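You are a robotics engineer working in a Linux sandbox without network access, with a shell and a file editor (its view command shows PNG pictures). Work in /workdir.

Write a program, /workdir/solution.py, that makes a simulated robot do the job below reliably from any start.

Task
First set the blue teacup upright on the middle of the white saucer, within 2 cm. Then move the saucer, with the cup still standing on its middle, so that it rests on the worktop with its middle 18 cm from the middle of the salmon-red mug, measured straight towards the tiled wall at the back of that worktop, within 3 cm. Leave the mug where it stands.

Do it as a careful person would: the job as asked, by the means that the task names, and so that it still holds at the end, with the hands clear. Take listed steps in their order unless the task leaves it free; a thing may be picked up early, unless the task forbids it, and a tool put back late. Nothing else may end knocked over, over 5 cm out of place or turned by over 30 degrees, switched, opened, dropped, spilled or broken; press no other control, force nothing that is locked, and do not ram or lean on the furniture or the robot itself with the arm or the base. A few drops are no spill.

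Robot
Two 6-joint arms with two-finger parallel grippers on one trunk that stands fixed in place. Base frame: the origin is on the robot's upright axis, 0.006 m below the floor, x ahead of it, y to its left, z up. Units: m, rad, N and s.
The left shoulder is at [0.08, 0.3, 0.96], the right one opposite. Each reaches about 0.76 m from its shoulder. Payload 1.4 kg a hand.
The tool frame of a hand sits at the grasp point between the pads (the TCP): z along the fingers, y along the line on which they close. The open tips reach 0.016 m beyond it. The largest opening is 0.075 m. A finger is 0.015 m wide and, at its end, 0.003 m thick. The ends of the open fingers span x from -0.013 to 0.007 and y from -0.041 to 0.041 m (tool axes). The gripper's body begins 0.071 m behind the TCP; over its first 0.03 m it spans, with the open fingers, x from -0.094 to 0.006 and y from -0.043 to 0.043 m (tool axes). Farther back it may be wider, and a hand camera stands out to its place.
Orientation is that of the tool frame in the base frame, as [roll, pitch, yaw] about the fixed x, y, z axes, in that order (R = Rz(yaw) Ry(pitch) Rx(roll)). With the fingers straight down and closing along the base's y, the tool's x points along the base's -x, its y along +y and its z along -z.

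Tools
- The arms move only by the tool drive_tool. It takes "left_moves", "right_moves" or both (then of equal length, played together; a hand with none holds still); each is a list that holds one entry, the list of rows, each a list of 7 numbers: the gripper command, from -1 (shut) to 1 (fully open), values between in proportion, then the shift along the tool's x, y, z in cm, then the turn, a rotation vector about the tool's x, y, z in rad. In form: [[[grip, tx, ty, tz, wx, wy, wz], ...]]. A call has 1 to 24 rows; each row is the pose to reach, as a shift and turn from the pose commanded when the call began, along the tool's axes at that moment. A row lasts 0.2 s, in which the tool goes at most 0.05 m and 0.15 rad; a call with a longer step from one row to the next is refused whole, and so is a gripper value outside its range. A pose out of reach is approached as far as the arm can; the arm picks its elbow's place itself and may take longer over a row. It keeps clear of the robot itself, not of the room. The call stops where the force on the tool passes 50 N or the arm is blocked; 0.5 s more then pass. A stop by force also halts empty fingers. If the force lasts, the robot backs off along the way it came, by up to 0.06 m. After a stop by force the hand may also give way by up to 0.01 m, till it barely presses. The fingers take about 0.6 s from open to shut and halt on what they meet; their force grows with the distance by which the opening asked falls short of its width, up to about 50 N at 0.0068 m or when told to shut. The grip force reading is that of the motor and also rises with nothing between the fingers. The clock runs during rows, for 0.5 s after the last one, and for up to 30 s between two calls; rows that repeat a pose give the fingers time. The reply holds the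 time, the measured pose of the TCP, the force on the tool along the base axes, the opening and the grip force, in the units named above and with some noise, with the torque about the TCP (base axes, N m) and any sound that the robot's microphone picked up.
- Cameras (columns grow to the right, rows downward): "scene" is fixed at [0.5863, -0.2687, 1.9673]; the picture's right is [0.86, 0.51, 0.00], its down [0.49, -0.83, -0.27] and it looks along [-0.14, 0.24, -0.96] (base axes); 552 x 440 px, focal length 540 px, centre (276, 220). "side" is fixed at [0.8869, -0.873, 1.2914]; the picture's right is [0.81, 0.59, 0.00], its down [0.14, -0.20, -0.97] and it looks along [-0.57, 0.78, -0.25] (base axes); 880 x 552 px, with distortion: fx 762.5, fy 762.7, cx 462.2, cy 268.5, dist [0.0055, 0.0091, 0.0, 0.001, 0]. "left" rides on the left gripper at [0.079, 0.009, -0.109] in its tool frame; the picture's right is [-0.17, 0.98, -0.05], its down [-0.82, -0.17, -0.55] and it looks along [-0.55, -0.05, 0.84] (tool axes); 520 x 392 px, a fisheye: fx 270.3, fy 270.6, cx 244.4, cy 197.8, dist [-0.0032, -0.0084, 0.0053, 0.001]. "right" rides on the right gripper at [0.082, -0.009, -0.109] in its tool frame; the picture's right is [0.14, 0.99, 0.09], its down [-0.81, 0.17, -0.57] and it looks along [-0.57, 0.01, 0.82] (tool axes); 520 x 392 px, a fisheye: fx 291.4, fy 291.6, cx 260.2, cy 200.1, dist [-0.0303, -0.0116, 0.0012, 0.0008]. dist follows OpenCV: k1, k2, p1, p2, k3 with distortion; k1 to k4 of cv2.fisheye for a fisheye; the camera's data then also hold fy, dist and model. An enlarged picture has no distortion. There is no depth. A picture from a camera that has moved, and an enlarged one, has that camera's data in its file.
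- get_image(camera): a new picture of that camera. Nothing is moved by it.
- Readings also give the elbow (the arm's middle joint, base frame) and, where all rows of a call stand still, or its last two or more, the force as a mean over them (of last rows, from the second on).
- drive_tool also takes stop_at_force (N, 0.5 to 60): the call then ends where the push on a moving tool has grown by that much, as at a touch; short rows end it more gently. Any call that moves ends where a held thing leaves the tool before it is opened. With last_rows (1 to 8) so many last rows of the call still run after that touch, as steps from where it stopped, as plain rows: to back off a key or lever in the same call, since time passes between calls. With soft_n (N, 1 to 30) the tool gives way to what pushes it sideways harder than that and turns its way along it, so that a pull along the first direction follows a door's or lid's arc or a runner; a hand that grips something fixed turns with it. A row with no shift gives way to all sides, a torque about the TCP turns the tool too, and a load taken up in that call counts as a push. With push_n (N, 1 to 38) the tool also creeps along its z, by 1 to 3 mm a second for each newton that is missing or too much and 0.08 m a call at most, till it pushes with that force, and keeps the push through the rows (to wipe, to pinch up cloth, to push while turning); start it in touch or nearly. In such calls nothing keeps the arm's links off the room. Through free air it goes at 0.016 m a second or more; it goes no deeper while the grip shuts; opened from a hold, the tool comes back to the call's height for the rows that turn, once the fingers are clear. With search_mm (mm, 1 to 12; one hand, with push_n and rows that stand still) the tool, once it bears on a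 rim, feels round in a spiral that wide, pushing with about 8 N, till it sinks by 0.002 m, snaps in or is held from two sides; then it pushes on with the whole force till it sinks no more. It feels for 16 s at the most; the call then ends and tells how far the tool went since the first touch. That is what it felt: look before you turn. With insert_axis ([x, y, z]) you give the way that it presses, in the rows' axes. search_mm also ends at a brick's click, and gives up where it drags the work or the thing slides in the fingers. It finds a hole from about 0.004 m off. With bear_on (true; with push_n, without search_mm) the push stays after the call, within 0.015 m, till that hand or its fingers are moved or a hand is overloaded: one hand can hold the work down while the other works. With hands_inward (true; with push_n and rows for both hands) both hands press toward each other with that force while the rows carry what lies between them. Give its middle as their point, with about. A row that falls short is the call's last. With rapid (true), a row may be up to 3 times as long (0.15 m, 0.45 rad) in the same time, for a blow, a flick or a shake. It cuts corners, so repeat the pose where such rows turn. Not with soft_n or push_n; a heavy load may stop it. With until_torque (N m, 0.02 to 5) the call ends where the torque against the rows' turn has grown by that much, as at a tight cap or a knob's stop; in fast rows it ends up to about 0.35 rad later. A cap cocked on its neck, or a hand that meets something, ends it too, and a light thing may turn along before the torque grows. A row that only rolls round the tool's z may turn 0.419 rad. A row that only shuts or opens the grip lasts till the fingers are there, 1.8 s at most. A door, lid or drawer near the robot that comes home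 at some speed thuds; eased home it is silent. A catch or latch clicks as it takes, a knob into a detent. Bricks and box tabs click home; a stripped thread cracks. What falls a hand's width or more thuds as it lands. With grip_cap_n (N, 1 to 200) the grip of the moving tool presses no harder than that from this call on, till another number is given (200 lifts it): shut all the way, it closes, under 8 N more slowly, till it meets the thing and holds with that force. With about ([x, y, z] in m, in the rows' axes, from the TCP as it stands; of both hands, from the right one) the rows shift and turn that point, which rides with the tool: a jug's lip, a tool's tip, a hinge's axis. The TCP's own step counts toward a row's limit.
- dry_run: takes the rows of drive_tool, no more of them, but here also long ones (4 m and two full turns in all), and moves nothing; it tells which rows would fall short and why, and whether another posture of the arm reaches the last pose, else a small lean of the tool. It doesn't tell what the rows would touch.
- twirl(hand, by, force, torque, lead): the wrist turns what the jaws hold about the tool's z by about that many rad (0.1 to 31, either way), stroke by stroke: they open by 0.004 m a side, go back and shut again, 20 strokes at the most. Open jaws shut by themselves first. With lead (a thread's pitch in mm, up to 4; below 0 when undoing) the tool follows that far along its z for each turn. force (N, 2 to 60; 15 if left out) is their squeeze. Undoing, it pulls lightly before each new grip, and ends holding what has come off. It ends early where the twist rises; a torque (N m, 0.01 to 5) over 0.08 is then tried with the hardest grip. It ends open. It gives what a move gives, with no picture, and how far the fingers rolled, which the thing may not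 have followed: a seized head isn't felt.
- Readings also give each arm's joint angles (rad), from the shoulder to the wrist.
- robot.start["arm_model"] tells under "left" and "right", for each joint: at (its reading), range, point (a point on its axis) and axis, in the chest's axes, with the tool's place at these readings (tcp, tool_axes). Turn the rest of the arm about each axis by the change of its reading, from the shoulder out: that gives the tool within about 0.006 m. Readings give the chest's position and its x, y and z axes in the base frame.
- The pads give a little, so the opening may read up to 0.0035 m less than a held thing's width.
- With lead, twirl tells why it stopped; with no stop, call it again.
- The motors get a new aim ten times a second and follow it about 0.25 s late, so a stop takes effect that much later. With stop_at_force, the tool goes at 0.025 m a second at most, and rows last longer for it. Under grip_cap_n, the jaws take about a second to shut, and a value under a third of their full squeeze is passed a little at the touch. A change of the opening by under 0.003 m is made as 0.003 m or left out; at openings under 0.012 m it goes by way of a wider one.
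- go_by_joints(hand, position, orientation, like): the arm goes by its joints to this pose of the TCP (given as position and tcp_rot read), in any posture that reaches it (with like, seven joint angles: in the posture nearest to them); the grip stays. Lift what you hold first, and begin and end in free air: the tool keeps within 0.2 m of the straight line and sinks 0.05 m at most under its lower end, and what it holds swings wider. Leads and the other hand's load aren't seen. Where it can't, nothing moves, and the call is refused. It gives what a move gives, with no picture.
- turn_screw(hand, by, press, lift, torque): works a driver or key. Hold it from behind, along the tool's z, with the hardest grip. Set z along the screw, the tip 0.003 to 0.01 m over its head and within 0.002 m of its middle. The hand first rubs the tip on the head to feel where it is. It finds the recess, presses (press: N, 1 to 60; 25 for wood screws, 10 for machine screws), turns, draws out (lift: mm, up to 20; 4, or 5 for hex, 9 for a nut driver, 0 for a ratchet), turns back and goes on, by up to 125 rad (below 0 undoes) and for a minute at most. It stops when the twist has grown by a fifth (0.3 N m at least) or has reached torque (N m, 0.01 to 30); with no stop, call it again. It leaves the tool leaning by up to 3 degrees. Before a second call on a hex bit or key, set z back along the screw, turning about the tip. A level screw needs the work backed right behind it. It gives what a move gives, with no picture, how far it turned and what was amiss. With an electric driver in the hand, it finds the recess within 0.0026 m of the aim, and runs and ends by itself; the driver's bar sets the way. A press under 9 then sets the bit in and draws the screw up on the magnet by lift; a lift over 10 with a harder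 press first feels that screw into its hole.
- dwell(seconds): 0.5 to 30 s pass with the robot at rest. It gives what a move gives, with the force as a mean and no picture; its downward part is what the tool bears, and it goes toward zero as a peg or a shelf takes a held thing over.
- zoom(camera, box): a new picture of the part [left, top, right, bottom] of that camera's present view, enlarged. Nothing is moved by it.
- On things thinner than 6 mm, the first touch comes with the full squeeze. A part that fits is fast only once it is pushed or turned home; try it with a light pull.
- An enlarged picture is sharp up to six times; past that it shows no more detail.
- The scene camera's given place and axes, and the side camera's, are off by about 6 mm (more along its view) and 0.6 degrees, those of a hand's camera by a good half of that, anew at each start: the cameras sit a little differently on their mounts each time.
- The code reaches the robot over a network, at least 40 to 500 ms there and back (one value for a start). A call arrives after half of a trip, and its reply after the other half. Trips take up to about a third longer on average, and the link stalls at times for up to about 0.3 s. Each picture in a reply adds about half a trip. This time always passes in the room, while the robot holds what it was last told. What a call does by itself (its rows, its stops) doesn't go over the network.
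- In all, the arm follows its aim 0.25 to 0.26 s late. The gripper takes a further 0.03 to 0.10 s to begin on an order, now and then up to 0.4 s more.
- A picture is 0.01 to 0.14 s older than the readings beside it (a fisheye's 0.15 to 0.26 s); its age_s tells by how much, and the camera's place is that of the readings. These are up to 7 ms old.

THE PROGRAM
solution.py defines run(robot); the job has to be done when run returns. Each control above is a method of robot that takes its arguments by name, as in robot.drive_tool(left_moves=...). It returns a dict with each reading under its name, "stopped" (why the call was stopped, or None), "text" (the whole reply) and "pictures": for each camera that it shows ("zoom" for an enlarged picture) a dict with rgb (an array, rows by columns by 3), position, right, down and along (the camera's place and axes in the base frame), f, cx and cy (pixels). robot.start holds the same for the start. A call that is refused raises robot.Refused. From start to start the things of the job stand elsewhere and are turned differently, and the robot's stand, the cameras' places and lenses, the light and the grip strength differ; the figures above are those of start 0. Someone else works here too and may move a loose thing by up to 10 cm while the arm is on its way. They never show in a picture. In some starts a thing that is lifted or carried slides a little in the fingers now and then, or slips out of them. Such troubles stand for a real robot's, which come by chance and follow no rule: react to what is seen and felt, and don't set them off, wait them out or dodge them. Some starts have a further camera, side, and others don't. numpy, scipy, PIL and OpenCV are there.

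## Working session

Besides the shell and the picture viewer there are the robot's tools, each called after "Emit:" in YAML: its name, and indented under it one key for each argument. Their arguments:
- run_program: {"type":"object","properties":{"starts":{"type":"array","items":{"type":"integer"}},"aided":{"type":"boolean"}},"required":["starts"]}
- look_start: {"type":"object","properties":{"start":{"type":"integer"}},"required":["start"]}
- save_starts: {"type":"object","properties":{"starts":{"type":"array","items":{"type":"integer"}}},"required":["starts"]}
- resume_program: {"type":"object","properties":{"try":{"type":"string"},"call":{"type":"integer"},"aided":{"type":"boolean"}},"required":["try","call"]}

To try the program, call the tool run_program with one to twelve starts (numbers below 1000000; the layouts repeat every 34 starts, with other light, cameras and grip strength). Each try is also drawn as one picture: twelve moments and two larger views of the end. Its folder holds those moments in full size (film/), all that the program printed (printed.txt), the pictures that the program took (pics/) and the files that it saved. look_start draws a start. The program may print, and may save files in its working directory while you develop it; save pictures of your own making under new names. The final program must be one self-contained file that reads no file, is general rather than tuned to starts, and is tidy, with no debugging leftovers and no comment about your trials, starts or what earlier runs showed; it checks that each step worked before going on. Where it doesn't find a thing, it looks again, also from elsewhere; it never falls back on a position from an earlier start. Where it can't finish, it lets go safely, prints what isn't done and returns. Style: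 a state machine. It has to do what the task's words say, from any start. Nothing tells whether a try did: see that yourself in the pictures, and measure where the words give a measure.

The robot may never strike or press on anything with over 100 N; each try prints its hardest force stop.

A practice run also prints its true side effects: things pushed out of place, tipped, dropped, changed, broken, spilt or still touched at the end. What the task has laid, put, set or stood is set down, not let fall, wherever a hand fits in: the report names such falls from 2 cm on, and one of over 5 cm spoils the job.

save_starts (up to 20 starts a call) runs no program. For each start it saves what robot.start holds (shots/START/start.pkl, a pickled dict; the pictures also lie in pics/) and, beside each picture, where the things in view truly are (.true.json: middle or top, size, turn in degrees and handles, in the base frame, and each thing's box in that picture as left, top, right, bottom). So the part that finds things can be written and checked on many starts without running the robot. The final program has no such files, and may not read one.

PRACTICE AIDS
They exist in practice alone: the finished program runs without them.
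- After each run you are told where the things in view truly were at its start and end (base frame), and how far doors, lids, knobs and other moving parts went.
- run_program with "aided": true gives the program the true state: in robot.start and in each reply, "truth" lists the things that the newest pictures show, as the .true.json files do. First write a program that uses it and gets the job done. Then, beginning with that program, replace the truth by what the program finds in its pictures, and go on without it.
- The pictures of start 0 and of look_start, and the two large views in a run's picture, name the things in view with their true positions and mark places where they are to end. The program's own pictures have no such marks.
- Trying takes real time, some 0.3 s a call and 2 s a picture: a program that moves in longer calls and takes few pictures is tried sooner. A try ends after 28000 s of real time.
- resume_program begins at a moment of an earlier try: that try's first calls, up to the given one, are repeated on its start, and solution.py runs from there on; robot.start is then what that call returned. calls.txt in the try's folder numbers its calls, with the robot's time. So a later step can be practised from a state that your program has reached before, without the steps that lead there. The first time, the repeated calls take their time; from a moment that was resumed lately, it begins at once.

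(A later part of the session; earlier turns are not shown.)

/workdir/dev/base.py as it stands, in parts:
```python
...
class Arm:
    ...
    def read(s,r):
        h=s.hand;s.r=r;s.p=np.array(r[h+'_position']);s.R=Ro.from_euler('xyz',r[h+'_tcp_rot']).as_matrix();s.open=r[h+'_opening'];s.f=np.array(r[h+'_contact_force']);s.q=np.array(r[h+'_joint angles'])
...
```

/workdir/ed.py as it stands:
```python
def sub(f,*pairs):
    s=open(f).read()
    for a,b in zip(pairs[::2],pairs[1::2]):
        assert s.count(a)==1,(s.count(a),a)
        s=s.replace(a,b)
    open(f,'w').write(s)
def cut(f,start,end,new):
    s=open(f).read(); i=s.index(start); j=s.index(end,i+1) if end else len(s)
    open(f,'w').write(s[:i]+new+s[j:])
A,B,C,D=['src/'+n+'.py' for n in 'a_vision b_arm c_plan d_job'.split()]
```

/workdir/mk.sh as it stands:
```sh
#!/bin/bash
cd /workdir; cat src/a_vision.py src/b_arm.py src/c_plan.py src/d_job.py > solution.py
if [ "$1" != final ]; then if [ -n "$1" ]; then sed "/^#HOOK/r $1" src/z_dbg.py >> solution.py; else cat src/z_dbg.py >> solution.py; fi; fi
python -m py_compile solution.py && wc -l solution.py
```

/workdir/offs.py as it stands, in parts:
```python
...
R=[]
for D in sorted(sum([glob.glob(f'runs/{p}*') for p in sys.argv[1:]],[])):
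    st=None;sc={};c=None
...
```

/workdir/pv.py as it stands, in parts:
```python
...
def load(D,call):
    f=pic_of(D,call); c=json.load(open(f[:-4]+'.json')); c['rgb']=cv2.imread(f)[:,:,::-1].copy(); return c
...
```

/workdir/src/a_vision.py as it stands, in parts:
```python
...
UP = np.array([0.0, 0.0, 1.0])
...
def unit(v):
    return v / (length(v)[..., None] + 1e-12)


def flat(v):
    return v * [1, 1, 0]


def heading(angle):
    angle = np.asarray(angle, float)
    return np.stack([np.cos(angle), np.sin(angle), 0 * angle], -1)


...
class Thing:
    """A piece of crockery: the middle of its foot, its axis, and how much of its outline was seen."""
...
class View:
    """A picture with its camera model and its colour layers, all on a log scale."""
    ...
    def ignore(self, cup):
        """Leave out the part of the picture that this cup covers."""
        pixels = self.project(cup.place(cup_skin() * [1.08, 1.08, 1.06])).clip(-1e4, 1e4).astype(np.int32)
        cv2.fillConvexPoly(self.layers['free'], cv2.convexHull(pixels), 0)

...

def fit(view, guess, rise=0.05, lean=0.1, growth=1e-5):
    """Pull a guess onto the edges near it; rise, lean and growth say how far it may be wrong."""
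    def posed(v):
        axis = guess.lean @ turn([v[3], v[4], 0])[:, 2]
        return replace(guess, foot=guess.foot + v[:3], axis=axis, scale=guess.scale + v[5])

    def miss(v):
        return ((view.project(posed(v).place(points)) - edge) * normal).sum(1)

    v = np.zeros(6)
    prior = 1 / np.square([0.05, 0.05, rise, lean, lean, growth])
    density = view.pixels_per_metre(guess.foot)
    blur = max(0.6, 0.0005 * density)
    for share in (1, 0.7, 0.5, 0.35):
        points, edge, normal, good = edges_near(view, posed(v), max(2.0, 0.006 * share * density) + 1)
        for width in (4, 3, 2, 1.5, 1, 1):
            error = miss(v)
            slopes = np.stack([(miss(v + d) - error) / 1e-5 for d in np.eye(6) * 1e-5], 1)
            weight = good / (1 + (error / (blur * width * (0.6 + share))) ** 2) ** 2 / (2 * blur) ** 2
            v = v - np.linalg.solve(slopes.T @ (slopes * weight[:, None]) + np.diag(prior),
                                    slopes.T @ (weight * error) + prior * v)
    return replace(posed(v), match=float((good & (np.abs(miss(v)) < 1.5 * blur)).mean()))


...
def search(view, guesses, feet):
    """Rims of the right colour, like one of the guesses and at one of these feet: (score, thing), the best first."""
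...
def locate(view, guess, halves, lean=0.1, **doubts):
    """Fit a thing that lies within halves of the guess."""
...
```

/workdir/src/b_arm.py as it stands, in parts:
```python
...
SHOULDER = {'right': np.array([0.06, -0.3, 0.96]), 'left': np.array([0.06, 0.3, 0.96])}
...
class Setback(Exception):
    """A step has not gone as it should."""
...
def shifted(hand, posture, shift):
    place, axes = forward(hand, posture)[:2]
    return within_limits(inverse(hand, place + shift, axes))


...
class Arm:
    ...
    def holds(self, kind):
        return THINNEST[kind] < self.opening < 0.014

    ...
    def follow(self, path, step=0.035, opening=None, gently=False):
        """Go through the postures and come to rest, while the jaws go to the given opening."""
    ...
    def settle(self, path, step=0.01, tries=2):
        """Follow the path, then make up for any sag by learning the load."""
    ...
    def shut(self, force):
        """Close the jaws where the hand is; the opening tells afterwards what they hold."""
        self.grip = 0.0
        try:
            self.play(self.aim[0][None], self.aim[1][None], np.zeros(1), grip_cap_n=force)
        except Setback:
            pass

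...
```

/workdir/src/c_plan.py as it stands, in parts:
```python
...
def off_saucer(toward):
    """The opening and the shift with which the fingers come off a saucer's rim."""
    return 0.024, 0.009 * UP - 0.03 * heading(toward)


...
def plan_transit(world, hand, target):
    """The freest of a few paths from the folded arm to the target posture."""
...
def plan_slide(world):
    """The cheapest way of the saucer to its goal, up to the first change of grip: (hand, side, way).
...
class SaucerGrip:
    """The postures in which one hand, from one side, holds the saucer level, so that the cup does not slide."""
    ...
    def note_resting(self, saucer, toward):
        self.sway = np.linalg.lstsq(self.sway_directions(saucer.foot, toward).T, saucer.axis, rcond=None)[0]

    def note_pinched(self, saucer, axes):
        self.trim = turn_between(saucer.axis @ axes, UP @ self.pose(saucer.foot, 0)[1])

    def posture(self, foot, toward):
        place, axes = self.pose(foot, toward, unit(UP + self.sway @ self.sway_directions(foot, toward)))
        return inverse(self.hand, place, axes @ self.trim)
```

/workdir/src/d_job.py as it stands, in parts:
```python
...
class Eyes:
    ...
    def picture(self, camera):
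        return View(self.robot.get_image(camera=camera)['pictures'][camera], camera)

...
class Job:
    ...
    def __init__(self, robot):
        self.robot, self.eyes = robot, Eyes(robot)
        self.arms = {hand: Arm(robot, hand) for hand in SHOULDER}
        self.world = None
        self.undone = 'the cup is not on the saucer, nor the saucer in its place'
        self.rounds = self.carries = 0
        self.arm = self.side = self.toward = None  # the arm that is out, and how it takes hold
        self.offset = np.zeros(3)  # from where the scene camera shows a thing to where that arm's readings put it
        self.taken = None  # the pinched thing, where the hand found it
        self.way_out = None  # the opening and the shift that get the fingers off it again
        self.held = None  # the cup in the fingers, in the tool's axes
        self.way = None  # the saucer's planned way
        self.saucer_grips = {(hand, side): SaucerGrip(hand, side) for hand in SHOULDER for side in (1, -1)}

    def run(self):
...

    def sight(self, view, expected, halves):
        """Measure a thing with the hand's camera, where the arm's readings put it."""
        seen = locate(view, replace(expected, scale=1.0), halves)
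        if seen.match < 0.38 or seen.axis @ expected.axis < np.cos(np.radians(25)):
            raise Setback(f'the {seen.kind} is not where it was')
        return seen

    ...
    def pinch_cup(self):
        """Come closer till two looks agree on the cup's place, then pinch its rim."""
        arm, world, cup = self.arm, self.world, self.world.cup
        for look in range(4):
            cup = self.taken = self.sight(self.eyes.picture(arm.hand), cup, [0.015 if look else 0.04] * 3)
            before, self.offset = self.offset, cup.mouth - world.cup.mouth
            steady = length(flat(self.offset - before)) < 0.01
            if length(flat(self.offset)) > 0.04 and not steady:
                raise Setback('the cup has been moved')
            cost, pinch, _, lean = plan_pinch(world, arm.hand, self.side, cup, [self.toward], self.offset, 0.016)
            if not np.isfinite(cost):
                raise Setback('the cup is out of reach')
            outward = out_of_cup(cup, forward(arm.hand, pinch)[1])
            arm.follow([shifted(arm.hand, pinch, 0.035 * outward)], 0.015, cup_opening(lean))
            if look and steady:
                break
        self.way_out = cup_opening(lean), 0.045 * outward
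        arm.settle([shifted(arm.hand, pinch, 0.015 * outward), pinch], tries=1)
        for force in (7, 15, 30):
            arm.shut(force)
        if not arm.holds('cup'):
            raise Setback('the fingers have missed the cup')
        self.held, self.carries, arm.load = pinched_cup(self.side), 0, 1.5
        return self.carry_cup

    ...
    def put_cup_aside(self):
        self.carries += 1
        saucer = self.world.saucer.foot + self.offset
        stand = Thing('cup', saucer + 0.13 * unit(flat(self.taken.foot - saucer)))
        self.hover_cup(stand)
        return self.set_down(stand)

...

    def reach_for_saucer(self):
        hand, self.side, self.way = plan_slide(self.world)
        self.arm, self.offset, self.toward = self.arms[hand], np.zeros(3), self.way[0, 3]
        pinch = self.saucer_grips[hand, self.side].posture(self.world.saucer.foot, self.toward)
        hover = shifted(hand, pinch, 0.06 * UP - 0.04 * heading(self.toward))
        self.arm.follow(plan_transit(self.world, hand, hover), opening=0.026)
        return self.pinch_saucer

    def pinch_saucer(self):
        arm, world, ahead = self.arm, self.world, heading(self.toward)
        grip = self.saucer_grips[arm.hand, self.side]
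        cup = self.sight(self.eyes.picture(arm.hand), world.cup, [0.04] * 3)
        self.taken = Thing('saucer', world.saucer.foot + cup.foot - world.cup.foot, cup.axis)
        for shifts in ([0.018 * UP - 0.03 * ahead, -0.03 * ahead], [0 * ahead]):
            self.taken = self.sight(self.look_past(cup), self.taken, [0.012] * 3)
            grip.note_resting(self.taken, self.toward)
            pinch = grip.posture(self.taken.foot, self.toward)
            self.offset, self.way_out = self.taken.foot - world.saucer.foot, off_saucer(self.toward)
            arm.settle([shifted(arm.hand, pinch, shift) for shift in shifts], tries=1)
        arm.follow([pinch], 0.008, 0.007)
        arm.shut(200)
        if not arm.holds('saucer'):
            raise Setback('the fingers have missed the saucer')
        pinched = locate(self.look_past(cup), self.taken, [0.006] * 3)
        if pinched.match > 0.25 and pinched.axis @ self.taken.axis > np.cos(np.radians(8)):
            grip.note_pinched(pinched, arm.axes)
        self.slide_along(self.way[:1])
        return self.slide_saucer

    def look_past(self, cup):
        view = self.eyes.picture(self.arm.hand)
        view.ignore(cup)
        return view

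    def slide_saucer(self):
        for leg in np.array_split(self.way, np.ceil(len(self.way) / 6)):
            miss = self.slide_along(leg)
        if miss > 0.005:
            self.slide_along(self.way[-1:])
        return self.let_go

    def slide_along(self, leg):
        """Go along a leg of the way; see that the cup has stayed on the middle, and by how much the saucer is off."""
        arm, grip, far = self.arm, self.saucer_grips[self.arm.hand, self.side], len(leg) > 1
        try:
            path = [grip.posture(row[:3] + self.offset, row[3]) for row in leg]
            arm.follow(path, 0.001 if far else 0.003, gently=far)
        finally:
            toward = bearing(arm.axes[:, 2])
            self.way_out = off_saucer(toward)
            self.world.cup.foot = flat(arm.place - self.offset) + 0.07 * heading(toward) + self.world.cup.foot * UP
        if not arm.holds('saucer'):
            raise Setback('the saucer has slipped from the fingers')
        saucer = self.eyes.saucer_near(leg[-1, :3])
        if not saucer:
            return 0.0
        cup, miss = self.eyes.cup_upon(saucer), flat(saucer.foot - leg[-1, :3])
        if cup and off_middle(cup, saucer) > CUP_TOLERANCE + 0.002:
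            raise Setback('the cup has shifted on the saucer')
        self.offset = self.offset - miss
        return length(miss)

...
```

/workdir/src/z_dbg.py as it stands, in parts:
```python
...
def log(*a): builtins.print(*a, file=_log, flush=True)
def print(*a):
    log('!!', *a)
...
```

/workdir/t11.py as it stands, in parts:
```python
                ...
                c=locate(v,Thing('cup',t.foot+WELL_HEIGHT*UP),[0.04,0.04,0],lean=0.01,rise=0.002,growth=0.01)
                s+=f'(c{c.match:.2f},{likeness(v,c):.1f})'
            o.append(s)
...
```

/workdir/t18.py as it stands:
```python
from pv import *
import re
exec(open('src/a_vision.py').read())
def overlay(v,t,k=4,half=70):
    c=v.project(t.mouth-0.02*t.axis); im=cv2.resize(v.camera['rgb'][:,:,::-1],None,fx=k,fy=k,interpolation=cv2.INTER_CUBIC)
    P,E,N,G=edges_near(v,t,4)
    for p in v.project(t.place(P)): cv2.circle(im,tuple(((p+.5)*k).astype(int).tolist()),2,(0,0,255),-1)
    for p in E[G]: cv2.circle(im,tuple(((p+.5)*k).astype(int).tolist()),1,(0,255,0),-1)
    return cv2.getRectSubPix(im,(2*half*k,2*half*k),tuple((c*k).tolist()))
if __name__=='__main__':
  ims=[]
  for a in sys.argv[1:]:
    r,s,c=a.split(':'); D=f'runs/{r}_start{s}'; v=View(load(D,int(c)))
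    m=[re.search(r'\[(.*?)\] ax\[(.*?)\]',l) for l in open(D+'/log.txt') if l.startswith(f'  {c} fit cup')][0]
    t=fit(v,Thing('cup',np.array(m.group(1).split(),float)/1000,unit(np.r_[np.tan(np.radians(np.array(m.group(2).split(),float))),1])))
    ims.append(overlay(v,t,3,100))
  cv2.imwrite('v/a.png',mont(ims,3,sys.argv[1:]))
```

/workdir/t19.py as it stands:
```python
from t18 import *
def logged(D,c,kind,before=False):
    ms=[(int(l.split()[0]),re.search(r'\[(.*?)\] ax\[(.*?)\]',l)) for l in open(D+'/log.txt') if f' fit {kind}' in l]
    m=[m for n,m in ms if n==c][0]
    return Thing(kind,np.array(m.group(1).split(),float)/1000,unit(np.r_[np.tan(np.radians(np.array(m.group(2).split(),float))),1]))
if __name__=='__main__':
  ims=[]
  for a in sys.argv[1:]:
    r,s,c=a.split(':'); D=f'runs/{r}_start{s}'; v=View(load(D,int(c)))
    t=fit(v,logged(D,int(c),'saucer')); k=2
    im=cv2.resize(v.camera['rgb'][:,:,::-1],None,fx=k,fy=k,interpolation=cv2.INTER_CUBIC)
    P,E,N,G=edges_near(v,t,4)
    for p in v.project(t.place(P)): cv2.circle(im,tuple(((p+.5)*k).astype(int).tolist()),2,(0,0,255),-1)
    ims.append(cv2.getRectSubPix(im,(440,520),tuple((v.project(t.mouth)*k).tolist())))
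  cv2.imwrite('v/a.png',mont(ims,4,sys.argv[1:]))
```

View /workdir/v/a.png

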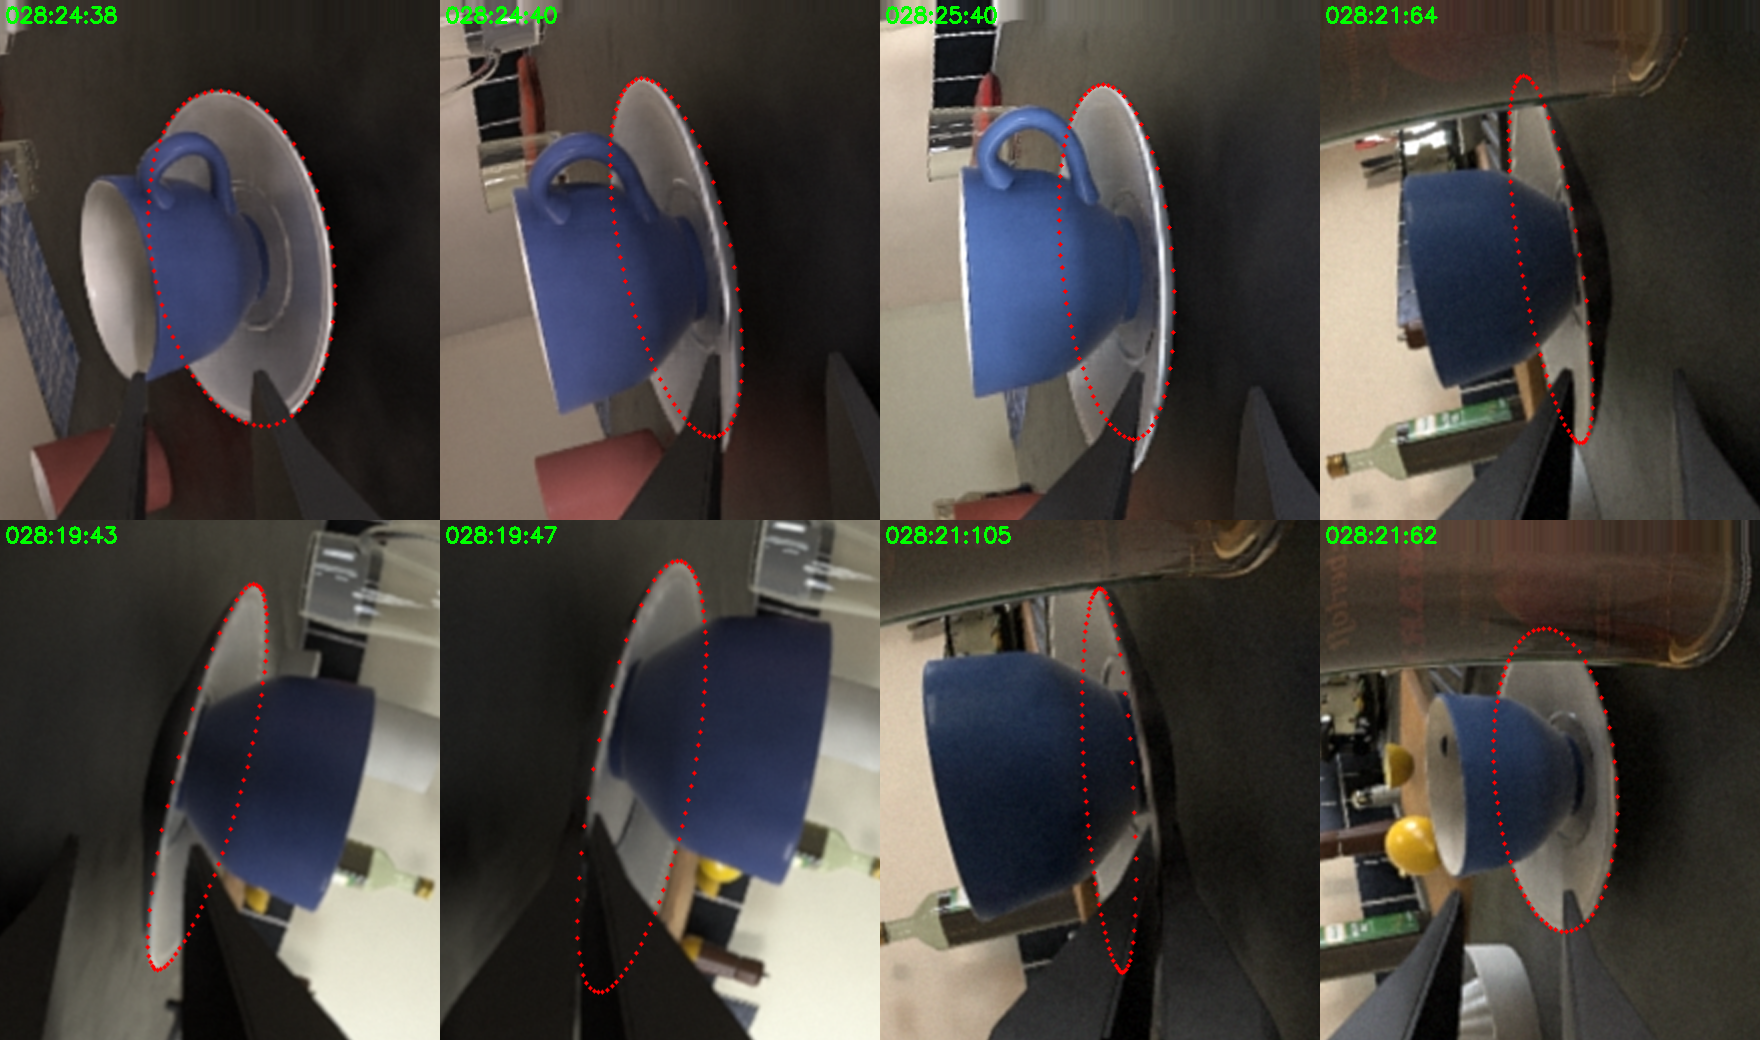

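```bash
cd /workdir && python - <<'E'
from ed import *
sub(A,'''def fit(view, guess, rise=0.05, lean=0.1, growth=1e-5):
    """Pull a guess onto the edges near it; rise, lean and growth say how far it may be wrong."""''','''def fit(view, guess, shift=0.05, rise=0.05, lean=0.1, growth=1e-5):
    """Pull a guess onto the edges near it; shift, rise, lean and growth say how far it may be wrong."""''',"[0.05, 0.05, rise,","[shift, shift, rise,")
E
cat > t20.py <<'E'
from t19 import *
np.set_printoptions(precision=1,suppress=True)
mm=lambda v:np.round(v*1000).astype(int)
for D in sorted(sum([glob.glob(f'runs/{p}*') for p in sys.argv[1:]],[])):
    L=open(D+'/log.txt').read().split('== ')
    for blk in L:
        if not blk.startswith('pinch_saucer') or 'shut200' not in blk: continue
        cs=[int(x) for x in re.findall(r'(\d+) fit saucer',blk)]
        if len(cs)<3: continue
        cup=logged(D,cs[0]-1,'cup'); V=[View(load(D,c)) for c in cs[:3]]
        for v in V: v.ignore(cup)
        a=fit(V[0],logged(D,cs[0],'saucer')); b0=logged(D,cs[1],'saucer'); c0=logged(D,cs[2],'saucer')
        b=locate(V[1],a,(0.002,0.002,0.005),lean=0.02,shift=0.002,rise=0.003)
        c=locate(V[2],b,(0,0,0.004),lean=0.05,shift=0.002,rise=0.003)
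        tw=np.radians(int(re.search(r'(-?\d+)\)',blk).group(1))); dirs=heading([tw,tw+np.pi/2])
        print(D[5:],re.search(r'\(.*\)',blk).group(0)[2:].replace("ight'",''),'old',mm(b0.foot-a.foot),'new',mm(b.foot-a.foot),f'{b.match:.2f}','| old',np.degrees(dirs@(c0.axis-b0.axis)).round(),'new',np.degrees(dirs@(c.axis-b.axis)),f'{c.match:.2f}','true',re.search(r'shut200.*t(\d+)',blk).group(1))
E
python t20.py 023 024 025 028; cat dev/h3.py dev/h4.py | cut -c1-170
```

```text
024_start2 r, 1, 40) old [-2  1 -1] new [-3  0 -1] 0.49 | old [-1. -0.] new [-0.3 -0.5] 0.44 true 0
024_start3 r, 1, 40) old [ 2  0 -1] new [ 2 -1  0] 0.58 | old [ 0. -1.] new [ 0.5 -1.4] 0.44 true 2
024_start4 r, 1, 30) old [ 1  1 -1] new [ 1  1 -1] 0.57 | old [ 1. -1.] new [-1.2 -3.6] 0.32 true 4
024_start4 r, 1, 30) old [1 0 0] new [ 1  0 -1] 0.61 | old [ 1. -2.] new [1.1 0.2] 0.32 true 5
024_start4 r, 1, 30) old [ 1  0 -1] new [ 1  0 -1] 0.58 | old [-0. -4.] new [ 0.1 -3.4] 0.39 true 3
024_start5 r, 1, 40) old [ 1 -3 -1] new [ 2 -2 -1] 0.51 | old [-1. -2.] new [-0.4 -0.8] 0.50 true 1
024_start6 r, -1, 20) old [-4 -1 -1] new [-3 -1 -1] 0.64 | old [0. 1.] new [0.4 0.8] 0.46 true 1
024_start7 r, -1, 20) old [-1 -4 -1] new [-2 -4 -1] 0.64 | old [ 2. -1.] new [ 1.2 -0.6] 0.46 true 2
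024_start8 r, 1, 40) old [-3  4 -2] new [-3  4 -1] 0.56 | old [ 0. -1.] new [ 0.5 -0.8] 0.47 true 1
024_start9 r, -1, 30) old [ 9  0 -3] new [ 2 -3  0] 0.44 | old [-0.  4.] new [0.4 2.5] 0.39 true 3
025_start0 r, -1, 20) old [ 2  1 -1] new [ 2  1 -1] 0.60 | old [ 1. -0.] new [1.2 3. ] 0.42 true 1
025_start10 r, -1, 40) old [-3 -1 -1] new [-2 -1 -1] 0.64 | old [-1. -2.] new [0.2 0.1] 0.46 true 0
025_start11 r, -1, 30) old [-3 -2  0] new [-3 -1  0] 0.62 | old [1. 2.] new [0.1 1.6] 0.47 true 2
025_start12 r, -1, 20) old [ 2 -2 -1] new [ 0 -3 -1] 0.62 | old [0. 0.] new [0.3 1.2] 0.47 true 1
025_start13 r, -1, 10) old [ 1 -2 -1] new [ 1 -2 -1] 0.62 | old [0. 1.] new [-0.1  0.2] 0.53 true 0
025_start15 r, -1, 10) old [0 3 0] new [-1  3 -1] 0.65 | old [0. 2.] new [0.2 1.7] 0.50 true 2
025_start16 r, -1, 30) old [-1  2  0] new [-1  1  0] 0.61 | old [0. 0.] new [0.  0.2] 0.51 true 0
025_start17 r, 1, 30) old [ 0 -1 -1] new [-1 -1 -1] 0.60 | old [-1.  2.] new [ 0.1 -1.4] 0.44 true 1
025_start18 r, -1, 30) old [ 0 -2 -2] new [-1 -2 -2] 0.62 | old [-1.  3.] new [-0.3  2.8] 0.53 true 2
025_start20 r, -1, 30) old [ 2  2 -1] new [ 1  2 -1] 0.61 | old [0. 0.] new [ 0.8 -0.1] 0.49 true 1
028_start14 r, 1, 30) old [-3  1  0] new [-3  1  0] 0.50 | old [-0. -1.] new [ 0.3 -0.4] 0.43 true 1
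028_start17 r, 1, 20) old [-1 -2 -2] new [-1 -2 -1] 0.58 | old [ 1. -1.] new [ 1.1 -0.4] 0.47 true 1
028_start19 r, -1, 10) old [-3 -2 -1] new [-3 -1 -1] 0.61 | old [-1.  2.] new [-0.3  4.2] 0.38 true 4
028_start19 r, -1, 10) old [ 0 -1 -2] new [ 0 -1 -2] 0.64 | old [-0. -1.] new [ 0.7 -0.5] 0.43 true 1
028_start21 left', -1, -10) old [-4  1 -1] new [-3  0 -1] 0.61 | old [0. 0.] new [ 0.3 -0.2] 0.54 true 1
028_start21 left', 1, -70) old [ 1 -4  3] new [-3 -1  3] 0.40 | old [ 6. -4.] new [-2.2  0. ] 0.22 true 2
028_start22 r, 1, 20) old [ 2 -4 -1] new [ 2 -4 -1] 0.53 | old [ 1. -0.] new [ 0.3 -1.9] 0.49 true 2
028_start24 r, 1, 30) old [14 13 -8] new [-1  3 -2] 0.44 | old [-3. -3.] new [-2.1 -1.3] 0.47 true 4
028_start25 r, 1, 40) old [ 17  17 -11] new [ 0  1 -1] 0.47 | old [ 0. -4.] new [-0.6 -0.3] 0.40 true 1
028_start25 r, 1, 30) old [ 2  3 -2] new [ 1  3 -1] 0.47 | old [0. 0.] new [-0.5  0.3] 0.43 true 1
028_start27 r, 1, 30) old [-5 -1  0] new [-4  0  0] 0.46 | old [-0. -2.] new [ 0.  -2.6] 0.50 true 3
_rp=rim_pinch
P={}
def rim_pinch(thing,toward,lean,side):
    place,axes=_rp(thing,toward,lean,side)
    if thing.kind=='saucer':
        place=place-P['back']/1000*axes[...,2]+P['up']/1000*UP
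        axes=axes@turn([0,0,side*np.radians(P['roll'])])
    return place,axes
def _tilt():
    t=TR['saucer']; return t['tilt'], round(1000*(t['foot_top_z'][1]-t['foot_top_z'][0]-t['size'][2]))
def _go(s):
    global SAUCER_RIM_LEAN
    s.clear_the_view(); s.world=s.observe(); first=True
    for to,lean,roll,back,up,how in SETS:
        SAUCER_RIM_LEAN=np.radians(lean); P.update(roll=roll,back=back,up=up)
        if first:
            globals()['plan_slide']=lambda w:(HAND,SIDE,w.saucer.foot[None],np.radians([to]))
            s.reach_for_saucer(); cup,saucer=s.world.cup,s.world.saucer
        arm=s.arm; ahead=heading(np.radians(to))
        place,axes=rim_pinch(saucer,np.radians(to),SAUCER_RIM_LEAN,SIDE)
        if not first: arm.follow([inverse(HAND,place-0.04*ahead+0.06*UP,axes)],0.015)
        view=s.eyes.picture(HAND); c0=cup; cup=s.sight(view,cup,[0.04]*3); view.ignore(cup)
        saucer=s.sight(view,Thing('saucer',saucer.foot+(cup.foot-c0.foot)*first,cup.axis),[0.015]*3)
        pinch=inverse(HAND,*rim_pinch(saucer,np.radians(to),SAUCER_RIM_LEAN,SIDE))
        arm.settle([shifted(HAND,pinch,0.018*UP-0.03*ahead),shifted(HAND,pinch,-0.03*ahead)],tries=1)
        first=False
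        arm.follow([pinch],0.008); a0,p0=arm.axes,arm.place; rel=lambda:mm(_body(TR['teacup'])-_body(TR['saucer']))[:2]; r0=rel()
        v=s.eyes.picture(HAND); v.ignore(cup); s1=locate(v,saucer,[0.006]*3)
        t0=_R.clock
        if how=='ramp':
            arm.follow([pinch],0.008,0.008); arm.play(np.tile(arm.aim[0],(24,1)),np.tile(arm.aim[1],(24,1,1)),np.linspace(0.008,0,24),grip_cap_n=200); arm.grip=0
        else: arm.shut(how)
        t0=_R.clock-t0
        v=s.eyes.picture(HAND); c2=locate(v,cup,[0.03,0.03,0],lean=0.02,rise=0.002); v.ignore(c2); s2=locate(v,saucer,[0.006]*3)
        F=np.array([ahead,SIDE*np.cross(ahead,UP)]); dg=lambda v:np.degrees(F@v).round(1)
        print('SET',to,lean,roll,how,f'{t0:.1f}s','tilt',_tilt(),'s1',dg(s1.axis-saucer.axis),'s2',dg(s2.axis-saucer.axis),f'm{cup.match:.2f} {c2.match:.2f} {saucer.match
        here=arm.posture; arm.follow([here]*2,0.008,0.026); arm.follow([shifted(HAND,here,0.012*UP-0.04*ahead)],0.011)
Job.run=_go
def _go(s):
    global SAUCER_RIM_LEAN
    SAUCER_RIM_LEAN=np.radians(67)
    for HAND,SIDE,tos in (('right',1,range(0,61,5)),('right',-1,range(0,61,5))):
      s.clear_the_view(); s.world=s.observe(); first=True; o=[]
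      for to in tos:
        if first:
            globals()['plan_slide']=lambda w:(HAND,SIDE,w.saucer.foot[None],np.radians([to]))
            s.reach_for_saucer(); saucer=s.world.saucer
        arm=s.arm; ahead=heading(np.radians(to))
        place,axes=rim_pinch(saucer,np.radians(to),SAUCER_RIM_LEAN,SIDE)
        if not first: arm.follow([inverse(HAND,place-0.035*ahead+0.03*UP,axes)],0.015)
        saucer=s.sight(s.eyes.picture(HAND),saucer,[0.04 if first else 0.015]*3)
        pinch=inverse(HAND,*rim_pinch(saucer,np.radians(to),SAUCER_RIM_LEAN,SIDE))
        arm.follow([shifted(HAND,pinch,-0.03*ahead),pinch],0.01)
        first=False; y0=TR['saucer']['yaw']
        arm.shut(200)
        s2=locate(s.eyes.picture(HAND),saucer,[0.006]*3)
        F=np.array([ahead,SIDE*np.cross(ahead,UP)]); dg=lambda v:np.degrees(F@v).round(1)
        o.append(f"{to}/{to-y0:.0f}{TR['saucer']['yaw']-y0:+.0f}:t{TR['saucer']['tilt']}{dg(s2.axis-saucer.axis).tolist()}")
        here=arm.posture; arm.follow([here]*2,0.008,0.026); arm.follow([shifted(HAND,here,0.012*UP-0.04*ahead)],0.011)
      print(SIDE,*o); s.withdraw()
Job.run=_go
```

```bash
cd /workdir && sed -i 's/^        c=locate(V\[2\].*/        c=max((fit(V[2],replace(b,axis=turn(r*heading(np.radians(int(re.search(r"(-?\\d+)\\)",blk).group(1)))))@b.axis),shift=0.002,rise=0.003,lean=0.015) for r in np.radians(np.arange(-6,6.1,1.5))),key=lambda t:t.match)/' t20.py && python t20.py 023 024 025 028 | sed -E 's/old \[[^]]*\] new \[[^]]*\] [0-9.]+ \|//' | awk '{printf "%s; ", $0} NR%2==0{print ""}' | sed -E 's/ +/ /g; s/_start//g'
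```

```text
0242 r, 1, 40) old [-1. -0.] new [-0.2 -0.6] 0.44 true 0; 0243 r, 1, 40) old [ 0. -1.] new [-0.4 -1.1] 0.38 true 2; 
0244 r, 1, 30) old [ 1. -1.] new [ 0.2 -0.2] 0.32 true 4; 0244 r, 1, 30) old [ 1. -2.] new [-0.1 -2.7] 0.29 true 5; 
0244 r, 1, 30) old [-0. -4.] new [ 0. -0.2] 0.36 true 3; 0245 r, 1, 40) old [-1. -2.] new [-0.4 -1.3] 0.51 true 1; 
0246 r, -1, 20) old [0. 1.] new [0.3 1.1] 0.46 true 1; 0247 r, -1, 20) old [ 2. -1.] new [ 1. -0.5] 0.44 true 2; 
0248 r, 1, 40) old [ 0. -1.] new [ 0.4 -0.9] 0.46 true 1; 0249 r, -1, 30) old [-0. 4.] new [0.3 2.6] 0.39 true 3; 
0250 r, -1, 20) old [ 1. -0.] new [ 0.3 -0.1] 0.40 true 1; 02510 r, -1, 40) old [-1. -2.] new [0.2 0.1] 0.46 true 0; 
02511 r, -1, 30) old [1. 2.] new [-0.1 2.3] 0.46 true 2; 02512 r, -1, 20) old [0. 0.] new [0.3 1.2] 0.47 true 1; 
02513 r, -1, 10) old [0. 1.] new [-0.1 0.5] 0.54 true 0; 02515 r, -1, 10) old [0. 2.] new [0.1 2.1] 0.50 true 2; 
02516 r, -1, 30) old [0. 0.] new [0. 0.1] 0.50 true 0; 02517 r, 1, 30) old [-1. 2.] new [ 0.1 -1.4] 0.44 true 1; 
02518 r, -1, 30) old [-1. 3.] new [-0.2 2.8] 0.51 true 2; 02520 r, -1, 30) old [0. 0.] new [0.6 0.8] 0.49 true 1; 
02814 r, 1, 30) old [-0. -1.] new [ 0.2 -0.4] 0.42 true 1; 02817 r, 1, 20) old [ 1. -1.] new [ 0.9 -0.4] 0.46 true 1; 
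02819 r, -1, 10) old [-1. 2.] new [-0.1 4.7] 0.39 true 4; 02819 r, -1, 10) old [-0. -1.] new [ 0.6 -0.7] 0.42 true 1; 
02821 left', -1, -10) old [0. 0.] new [ 0.2 -0.1] 0.51 true 1; 02821 left', 1, -70) old [ 6. -4.] new [0.1 1.5] 0.19 true 2; 
02822 r, 1, 20) old [ 1. -0.] new [ 0.2 -1.8] 0.51 true 2; 02824 r, 1, 30) old [-3. -3.] new [-1.2 -1.2] 0.35 true 4; 
02825 r, 1, 40) old [ 0. -4.] new [-0.3 1.9] 0.32 true 1; 02825 r, 1, 30) old [0. 0.] new [-0.2 0.3] 0.43 true 1; 
02827 r, 1, 30) old [-0. -2.] new [ 0. -2.7] 0.49 true 3; 
```

```bash
cd /workdir && grep -A1 shut200 runs/024_start4/log.txt | grep fit | cut -c1-70; python t19.py 024:4:42 024:4:46 024:4:92 028:25:45 && python -c "
import cv2;a=cv2.imread('v/a.png');cv2.imwrite('v/a.png',cv2.resize(a,None,fx=.8,fy=.8,interpolation=cv2.INTER_AREA))"
```

```text
  46 fit saucer [ 522 -135  904] ax[1. 1.] s1.000 m0.31
  92 fit saucer [ 519 -138  906] ax[2. 0.] s1.000 m0.29
  137 fit saucer [ 527 -133  908] ax[ 2. -3.] s1.000 m0.36
```

View /workdir/v/a.png

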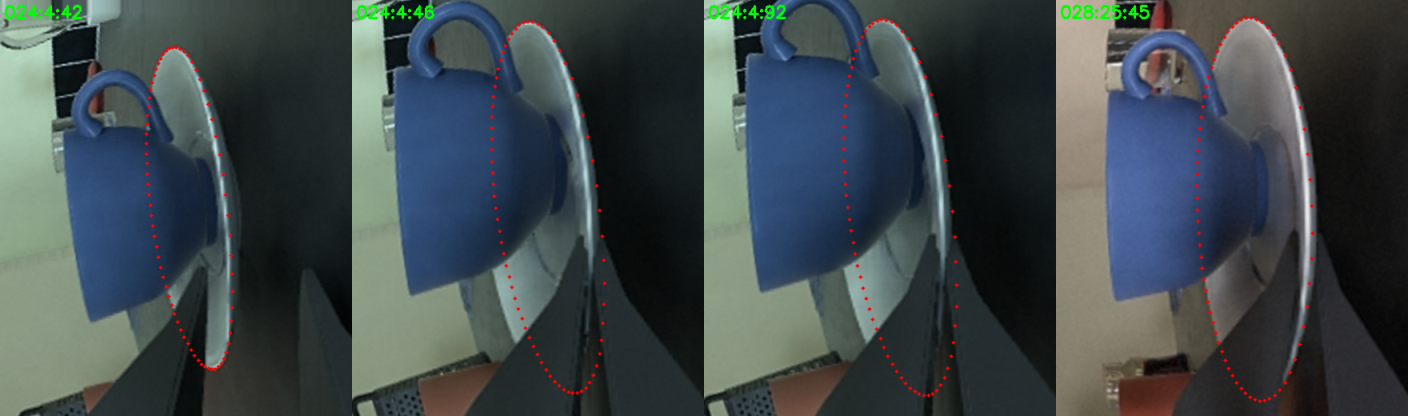

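```bash
cd /workdir && sed -i 's/^        c=max((fit(V\[2\].*/        c=locate(V[2],b,(0,0,0.01),lean=0.06,shift=0.003)/' t20.py && python t20.py 023 024 025 028 | sed -E 's/old.*\| old \[[^]]*\] new//' | awk '{printf "%s; ", $0} NR%3==0{print ""}' | sed -E 's/ +/ /g; s/_start/:/g'
```

```text
024:2 r, 1, 40) [-1.1 -0.5] 0.49 true 0; 024:3 r, 1, 40) [ 0.4 -1.4] 0.43 true 2; 024:4 r, 1, 30) [1.3 1. ] 0.33 true 4; 
024:4 r, 1, 30) [1. 0.8] 0.32 true 5; 024:4 r, 1, 30) [ 0. -3.5] 0.39 true 3; 024:5 r, 1, 40) [-0.4 -0.8] 0.50 true 1; 
024:6 r, -1, 20) [0.4 0.7] 0.46 true 1; 024:7 r, -1, 20) [ 1.2 -0.6] 0.46 true 2; 024:8 r, 1, 40) [ 0.5 -0.8] 0.47 true 1; 
024:9 r, -1, 30) [0.4 2.4] 0.40 true 3; 025:0 r, -1, 20) [ 0.4 -0.5] 0.42 true 1; 025:10 r, -1, 40) [0.2 0.1] 0.46 true 0; 
025:11 r, -1, 30) [0. 1.8] 0.46 true 2; 025:12 r, -1, 20) [0.3 0.8] 0.49 true 1; 025:13 r, -1, 10) [-0.1 0.2] 0.53 true 0; 
025:15 r, -1, 10) [0.3 1.8] 0.50 true 2; 025:16 r, -1, 30) [-0. 0.2] 0.49 true 0; 025:17 r, 1, 30) [ 0.1 -1.4] 0.44 true 1; 
025:18 r, -1, 30) [-0.2 2.9] 0.51 true 2; 025:20 r, -1, 30) [0.7 0.4] 0.50 true 1; 028:14 r, 1, 30) [ 0.2 -0.5] 0.42 true 1; 
028:17 r, 1, 20) [ 1. -0.4] 0.47 true 1; 028:19 r, -1, 10) [-0.1 4.1] 0.40 true 4; 028:19 r, -1, 10) [ 0.7 -0.4] 0.43 true 1; 
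028:21 left', -1, -10) [ 0.3 -0.2] 0.53 true 1; 028:21 left', 1, -70) [-1.2 -5.2] 0.22 true 2; 028:22 r, 1, 20) [ 0.6 -1.8] 0.50 true 2; 
028:24 r, 1, 30) [-2.3 -1.4] 0.46 true 4; 028:25 r, 1, 40) [-0.6 -0.2] 0.40 true 1; 028:25 r, 1, 30) [-0.6 0.3] 0.43 true 1; 
028:27 r, 1, 30) [ 0.1 -2.6] 0.50 true 3; 
```

```bash
cd /workdir && sed -i 's/for v in V: v.ignore(cup)/for v in V[:2]: v.ignore(cup)/' t20.py && python t20.py 023 024 025 028 | sed -E 's/old.*\| old \[[^]]*\] new//' | awk '{printf "%s; ", $0} NR%3==0{print ""}' | sed -E 's/ +/ /g; s/_start/:/g; s/ (r|left.), -?1, -?[0-9]+\)//g'
```

```text
024:2 [-1.1 -0.5] 0.49 true 0; 024:3 [ 0.3 -1.4] 0.44 true 2; 024:4 [-1.3 -3.6] 0.39 true 4; 
024:4 [ 0.1 -4.6] 0.36 true 5; 024:4 [-0. -3.5] 0.40 true 3; 024:5 [-0.4 -0.8] 0.53 true 1; 
024:6 [0.3 0.7] 0.46 true 1; 024:7 [ 1.2 -0.6] 0.50 true 2; 024:8 [ 0.5 -0.8] 0.49 true 1; 
024:9 [0.4 2.8] 0.47 true 3; 025:0 [0.6 0.2] 0.50 true 1; 025:10 [0.2 0.1] 0.46 true 0; 
025:11 [0. 1.8] 0.47 true 2; 025:12 [0.3 0.9] 0.50 true 1; 025:13 [-0.1 0.1] 0.54 true 0; 
025:15 [0.3 1.7] 0.51 true 2; 025:16 [-0. 0.1] 0.51 true 0; 025:17 [ 0.1 -1.4] 0.44 true 1; 
025:18 [-0.1 2.9] 0.53 true 2; 025:20 [0.7 0.2] 0.56 true 1; 028:14 [ 0.1 -0.5] 0.43 true 1; 
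028:17 [ 1. -0.4] 0.49 true 1; 028:19 [0.1 3.9] 0.43 true 4; 028:19 [ 0.7 -0.4] 0.44 true 1; 
028:21 [0.1 0. ] 0.56 true 1; 028:21 [-2.1 0.3] 0.32 true 2; 028:22 [ 0.4 -1.7] 0.53 true 2; 
028:24 [-2.4 -1.4] 0.49 true 4; 028:25 [-0.7 -0.3] 0.47 true 1; 028:25 [-0.3 0.3] 0.44 true 1; 
028:27 [ 0.1 -2.6] 0.51 true 3; 
```

```bash
cd /workdir && python - <<'E'
from ed import *
cut(D,"    def reach_for_saucer(self):","    def look_past(",'''    def reach_for_saucer(self):
        hand, self.side, self.way = plan_slide(self.world)
        self.arm, self.offset, self.toward = self.arms[hand], np.zeros(3), self.way[0, 3]
        self.grip = self.saucer_grips.setdefault((hand, self.side, round(self.toward, 1)), SaucerGrip(hand, self.side))
        pinch = self.grip.posture(self.world.saucer.foot, self.toward)
        hover = shifted(hand, pinch, 0.06 * UP - 0.035 * heading(self.toward))
        self.arm.follow(plan_transit(self.world, hand, hover), opening=0.026)
        return self.pinch_saucer

    def pinch_saucer(self):
        """Measure the saucer from above and again from the rim's height, pinch it, and bring it level."""
        arm, world, ahead = self.arm, self.world, heading(self.toward)
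        view = self.eyes.picture(arm.hand)
        cup = self.sight(view, world.cup, [0.04] * 3)
        view.ignore(cup)
        saucer = self.sight(view, Thing('saucer', world.saucer.foot + cup.foot - world.cup.foot, cup.axis), [0.012] * 3)
        self.approach_rim(saucer, [0.018 * UP - 0.03 * ahead, -0.03 * ahead])
        view = self.eyes.picture(arm.hand)
        view.ignore(cup)
        saucer = self.sight(view, saucer, (0.002, 0.002, 0.005), least=0.3, shift=0.002, rise=0.003, lean=0.02)
        arm.follow([self.approach_rim(saucer, [0 * ahead])], 0.008, 0.007)
        arm.shut(200)
        if not arm.holds('saucer'):
            raise Setback('the fingers have missed the saucer')
        pinched = locate(self.eyes.picture(arm.hand), saucer, (0, 0, 0.01), lean=0.06, shift=0.003)
        if pinched.match > 0.3 and pinched.axis @ saucer.axis > np.cos(np.radians(7)):
            self.grip.note_pinched(pinched, arm.axes)
        self.slide_along(self.way[:1])
        return self.slide_saucer

    def approach_rim(self, saucer, shifts):
        """Go through these places about the pinch of the saucer, and give the posture of that pinch."""
        self.grip.note_resting(saucer, self.toward)
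        pinch = self.grip.posture(saucer.foot, self.toward)
        self.offset, self.way_out = saucer.foot - self.world.saucer.foot, off_saucer(self.toward)
        self.arm.settle([shifted(self.arm.hand, pinch, shift) for shift in shifts], tries=1)
        return pinch

''')
cut(D,"    def look_past(","    def slide_saucer","")
sub(D,"        self.saucer_grips = {(hand, side): SaucerGrip(hand, side) for hand in SHOULDER for side in (1, -1)}\n",
"        self.grip, self.saucer_grips = None, {}  # the present hold on the saucer, and all that have been tried\n",
"        arm, grip, far = self.arm, self.saucer_grips[self.arm.hand, self.side], len(leg) > 1","        arm, far = self.arm, len(leg) > 1",
"path = [grip.posture(","path = [self.grip.posture(",
"def sight(self, view, expected, halves):","def sight(self, view, expected, halves, least=0.38, **doubts):",
"replace(expected, scale=1.0), halves)","replace(expected, scale=1.0), halves, **doubts)","seen.match < 0.38","seen.match < least",
"        self.taken = None  # the pinched thing, where the hand found it\n","",
"cup = self.taken = self.sight","cup = self.sight",
"""        saucer = self.world.saucer.foot + self.offset
        stand = Thing('cup', saucer + 0.13 * unit(flat(self.taken.foot - saucer)))
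""","""        saucer = self.world.saucer.foot
        stand = Thing('cup', saucer + self.offset + 0.13 * unit(flat(self.world.cup.foot - saucer)))
""")
E
grep -n taken src/d_job.py; ./mk.sh
```

```text
1222 solution.py
```

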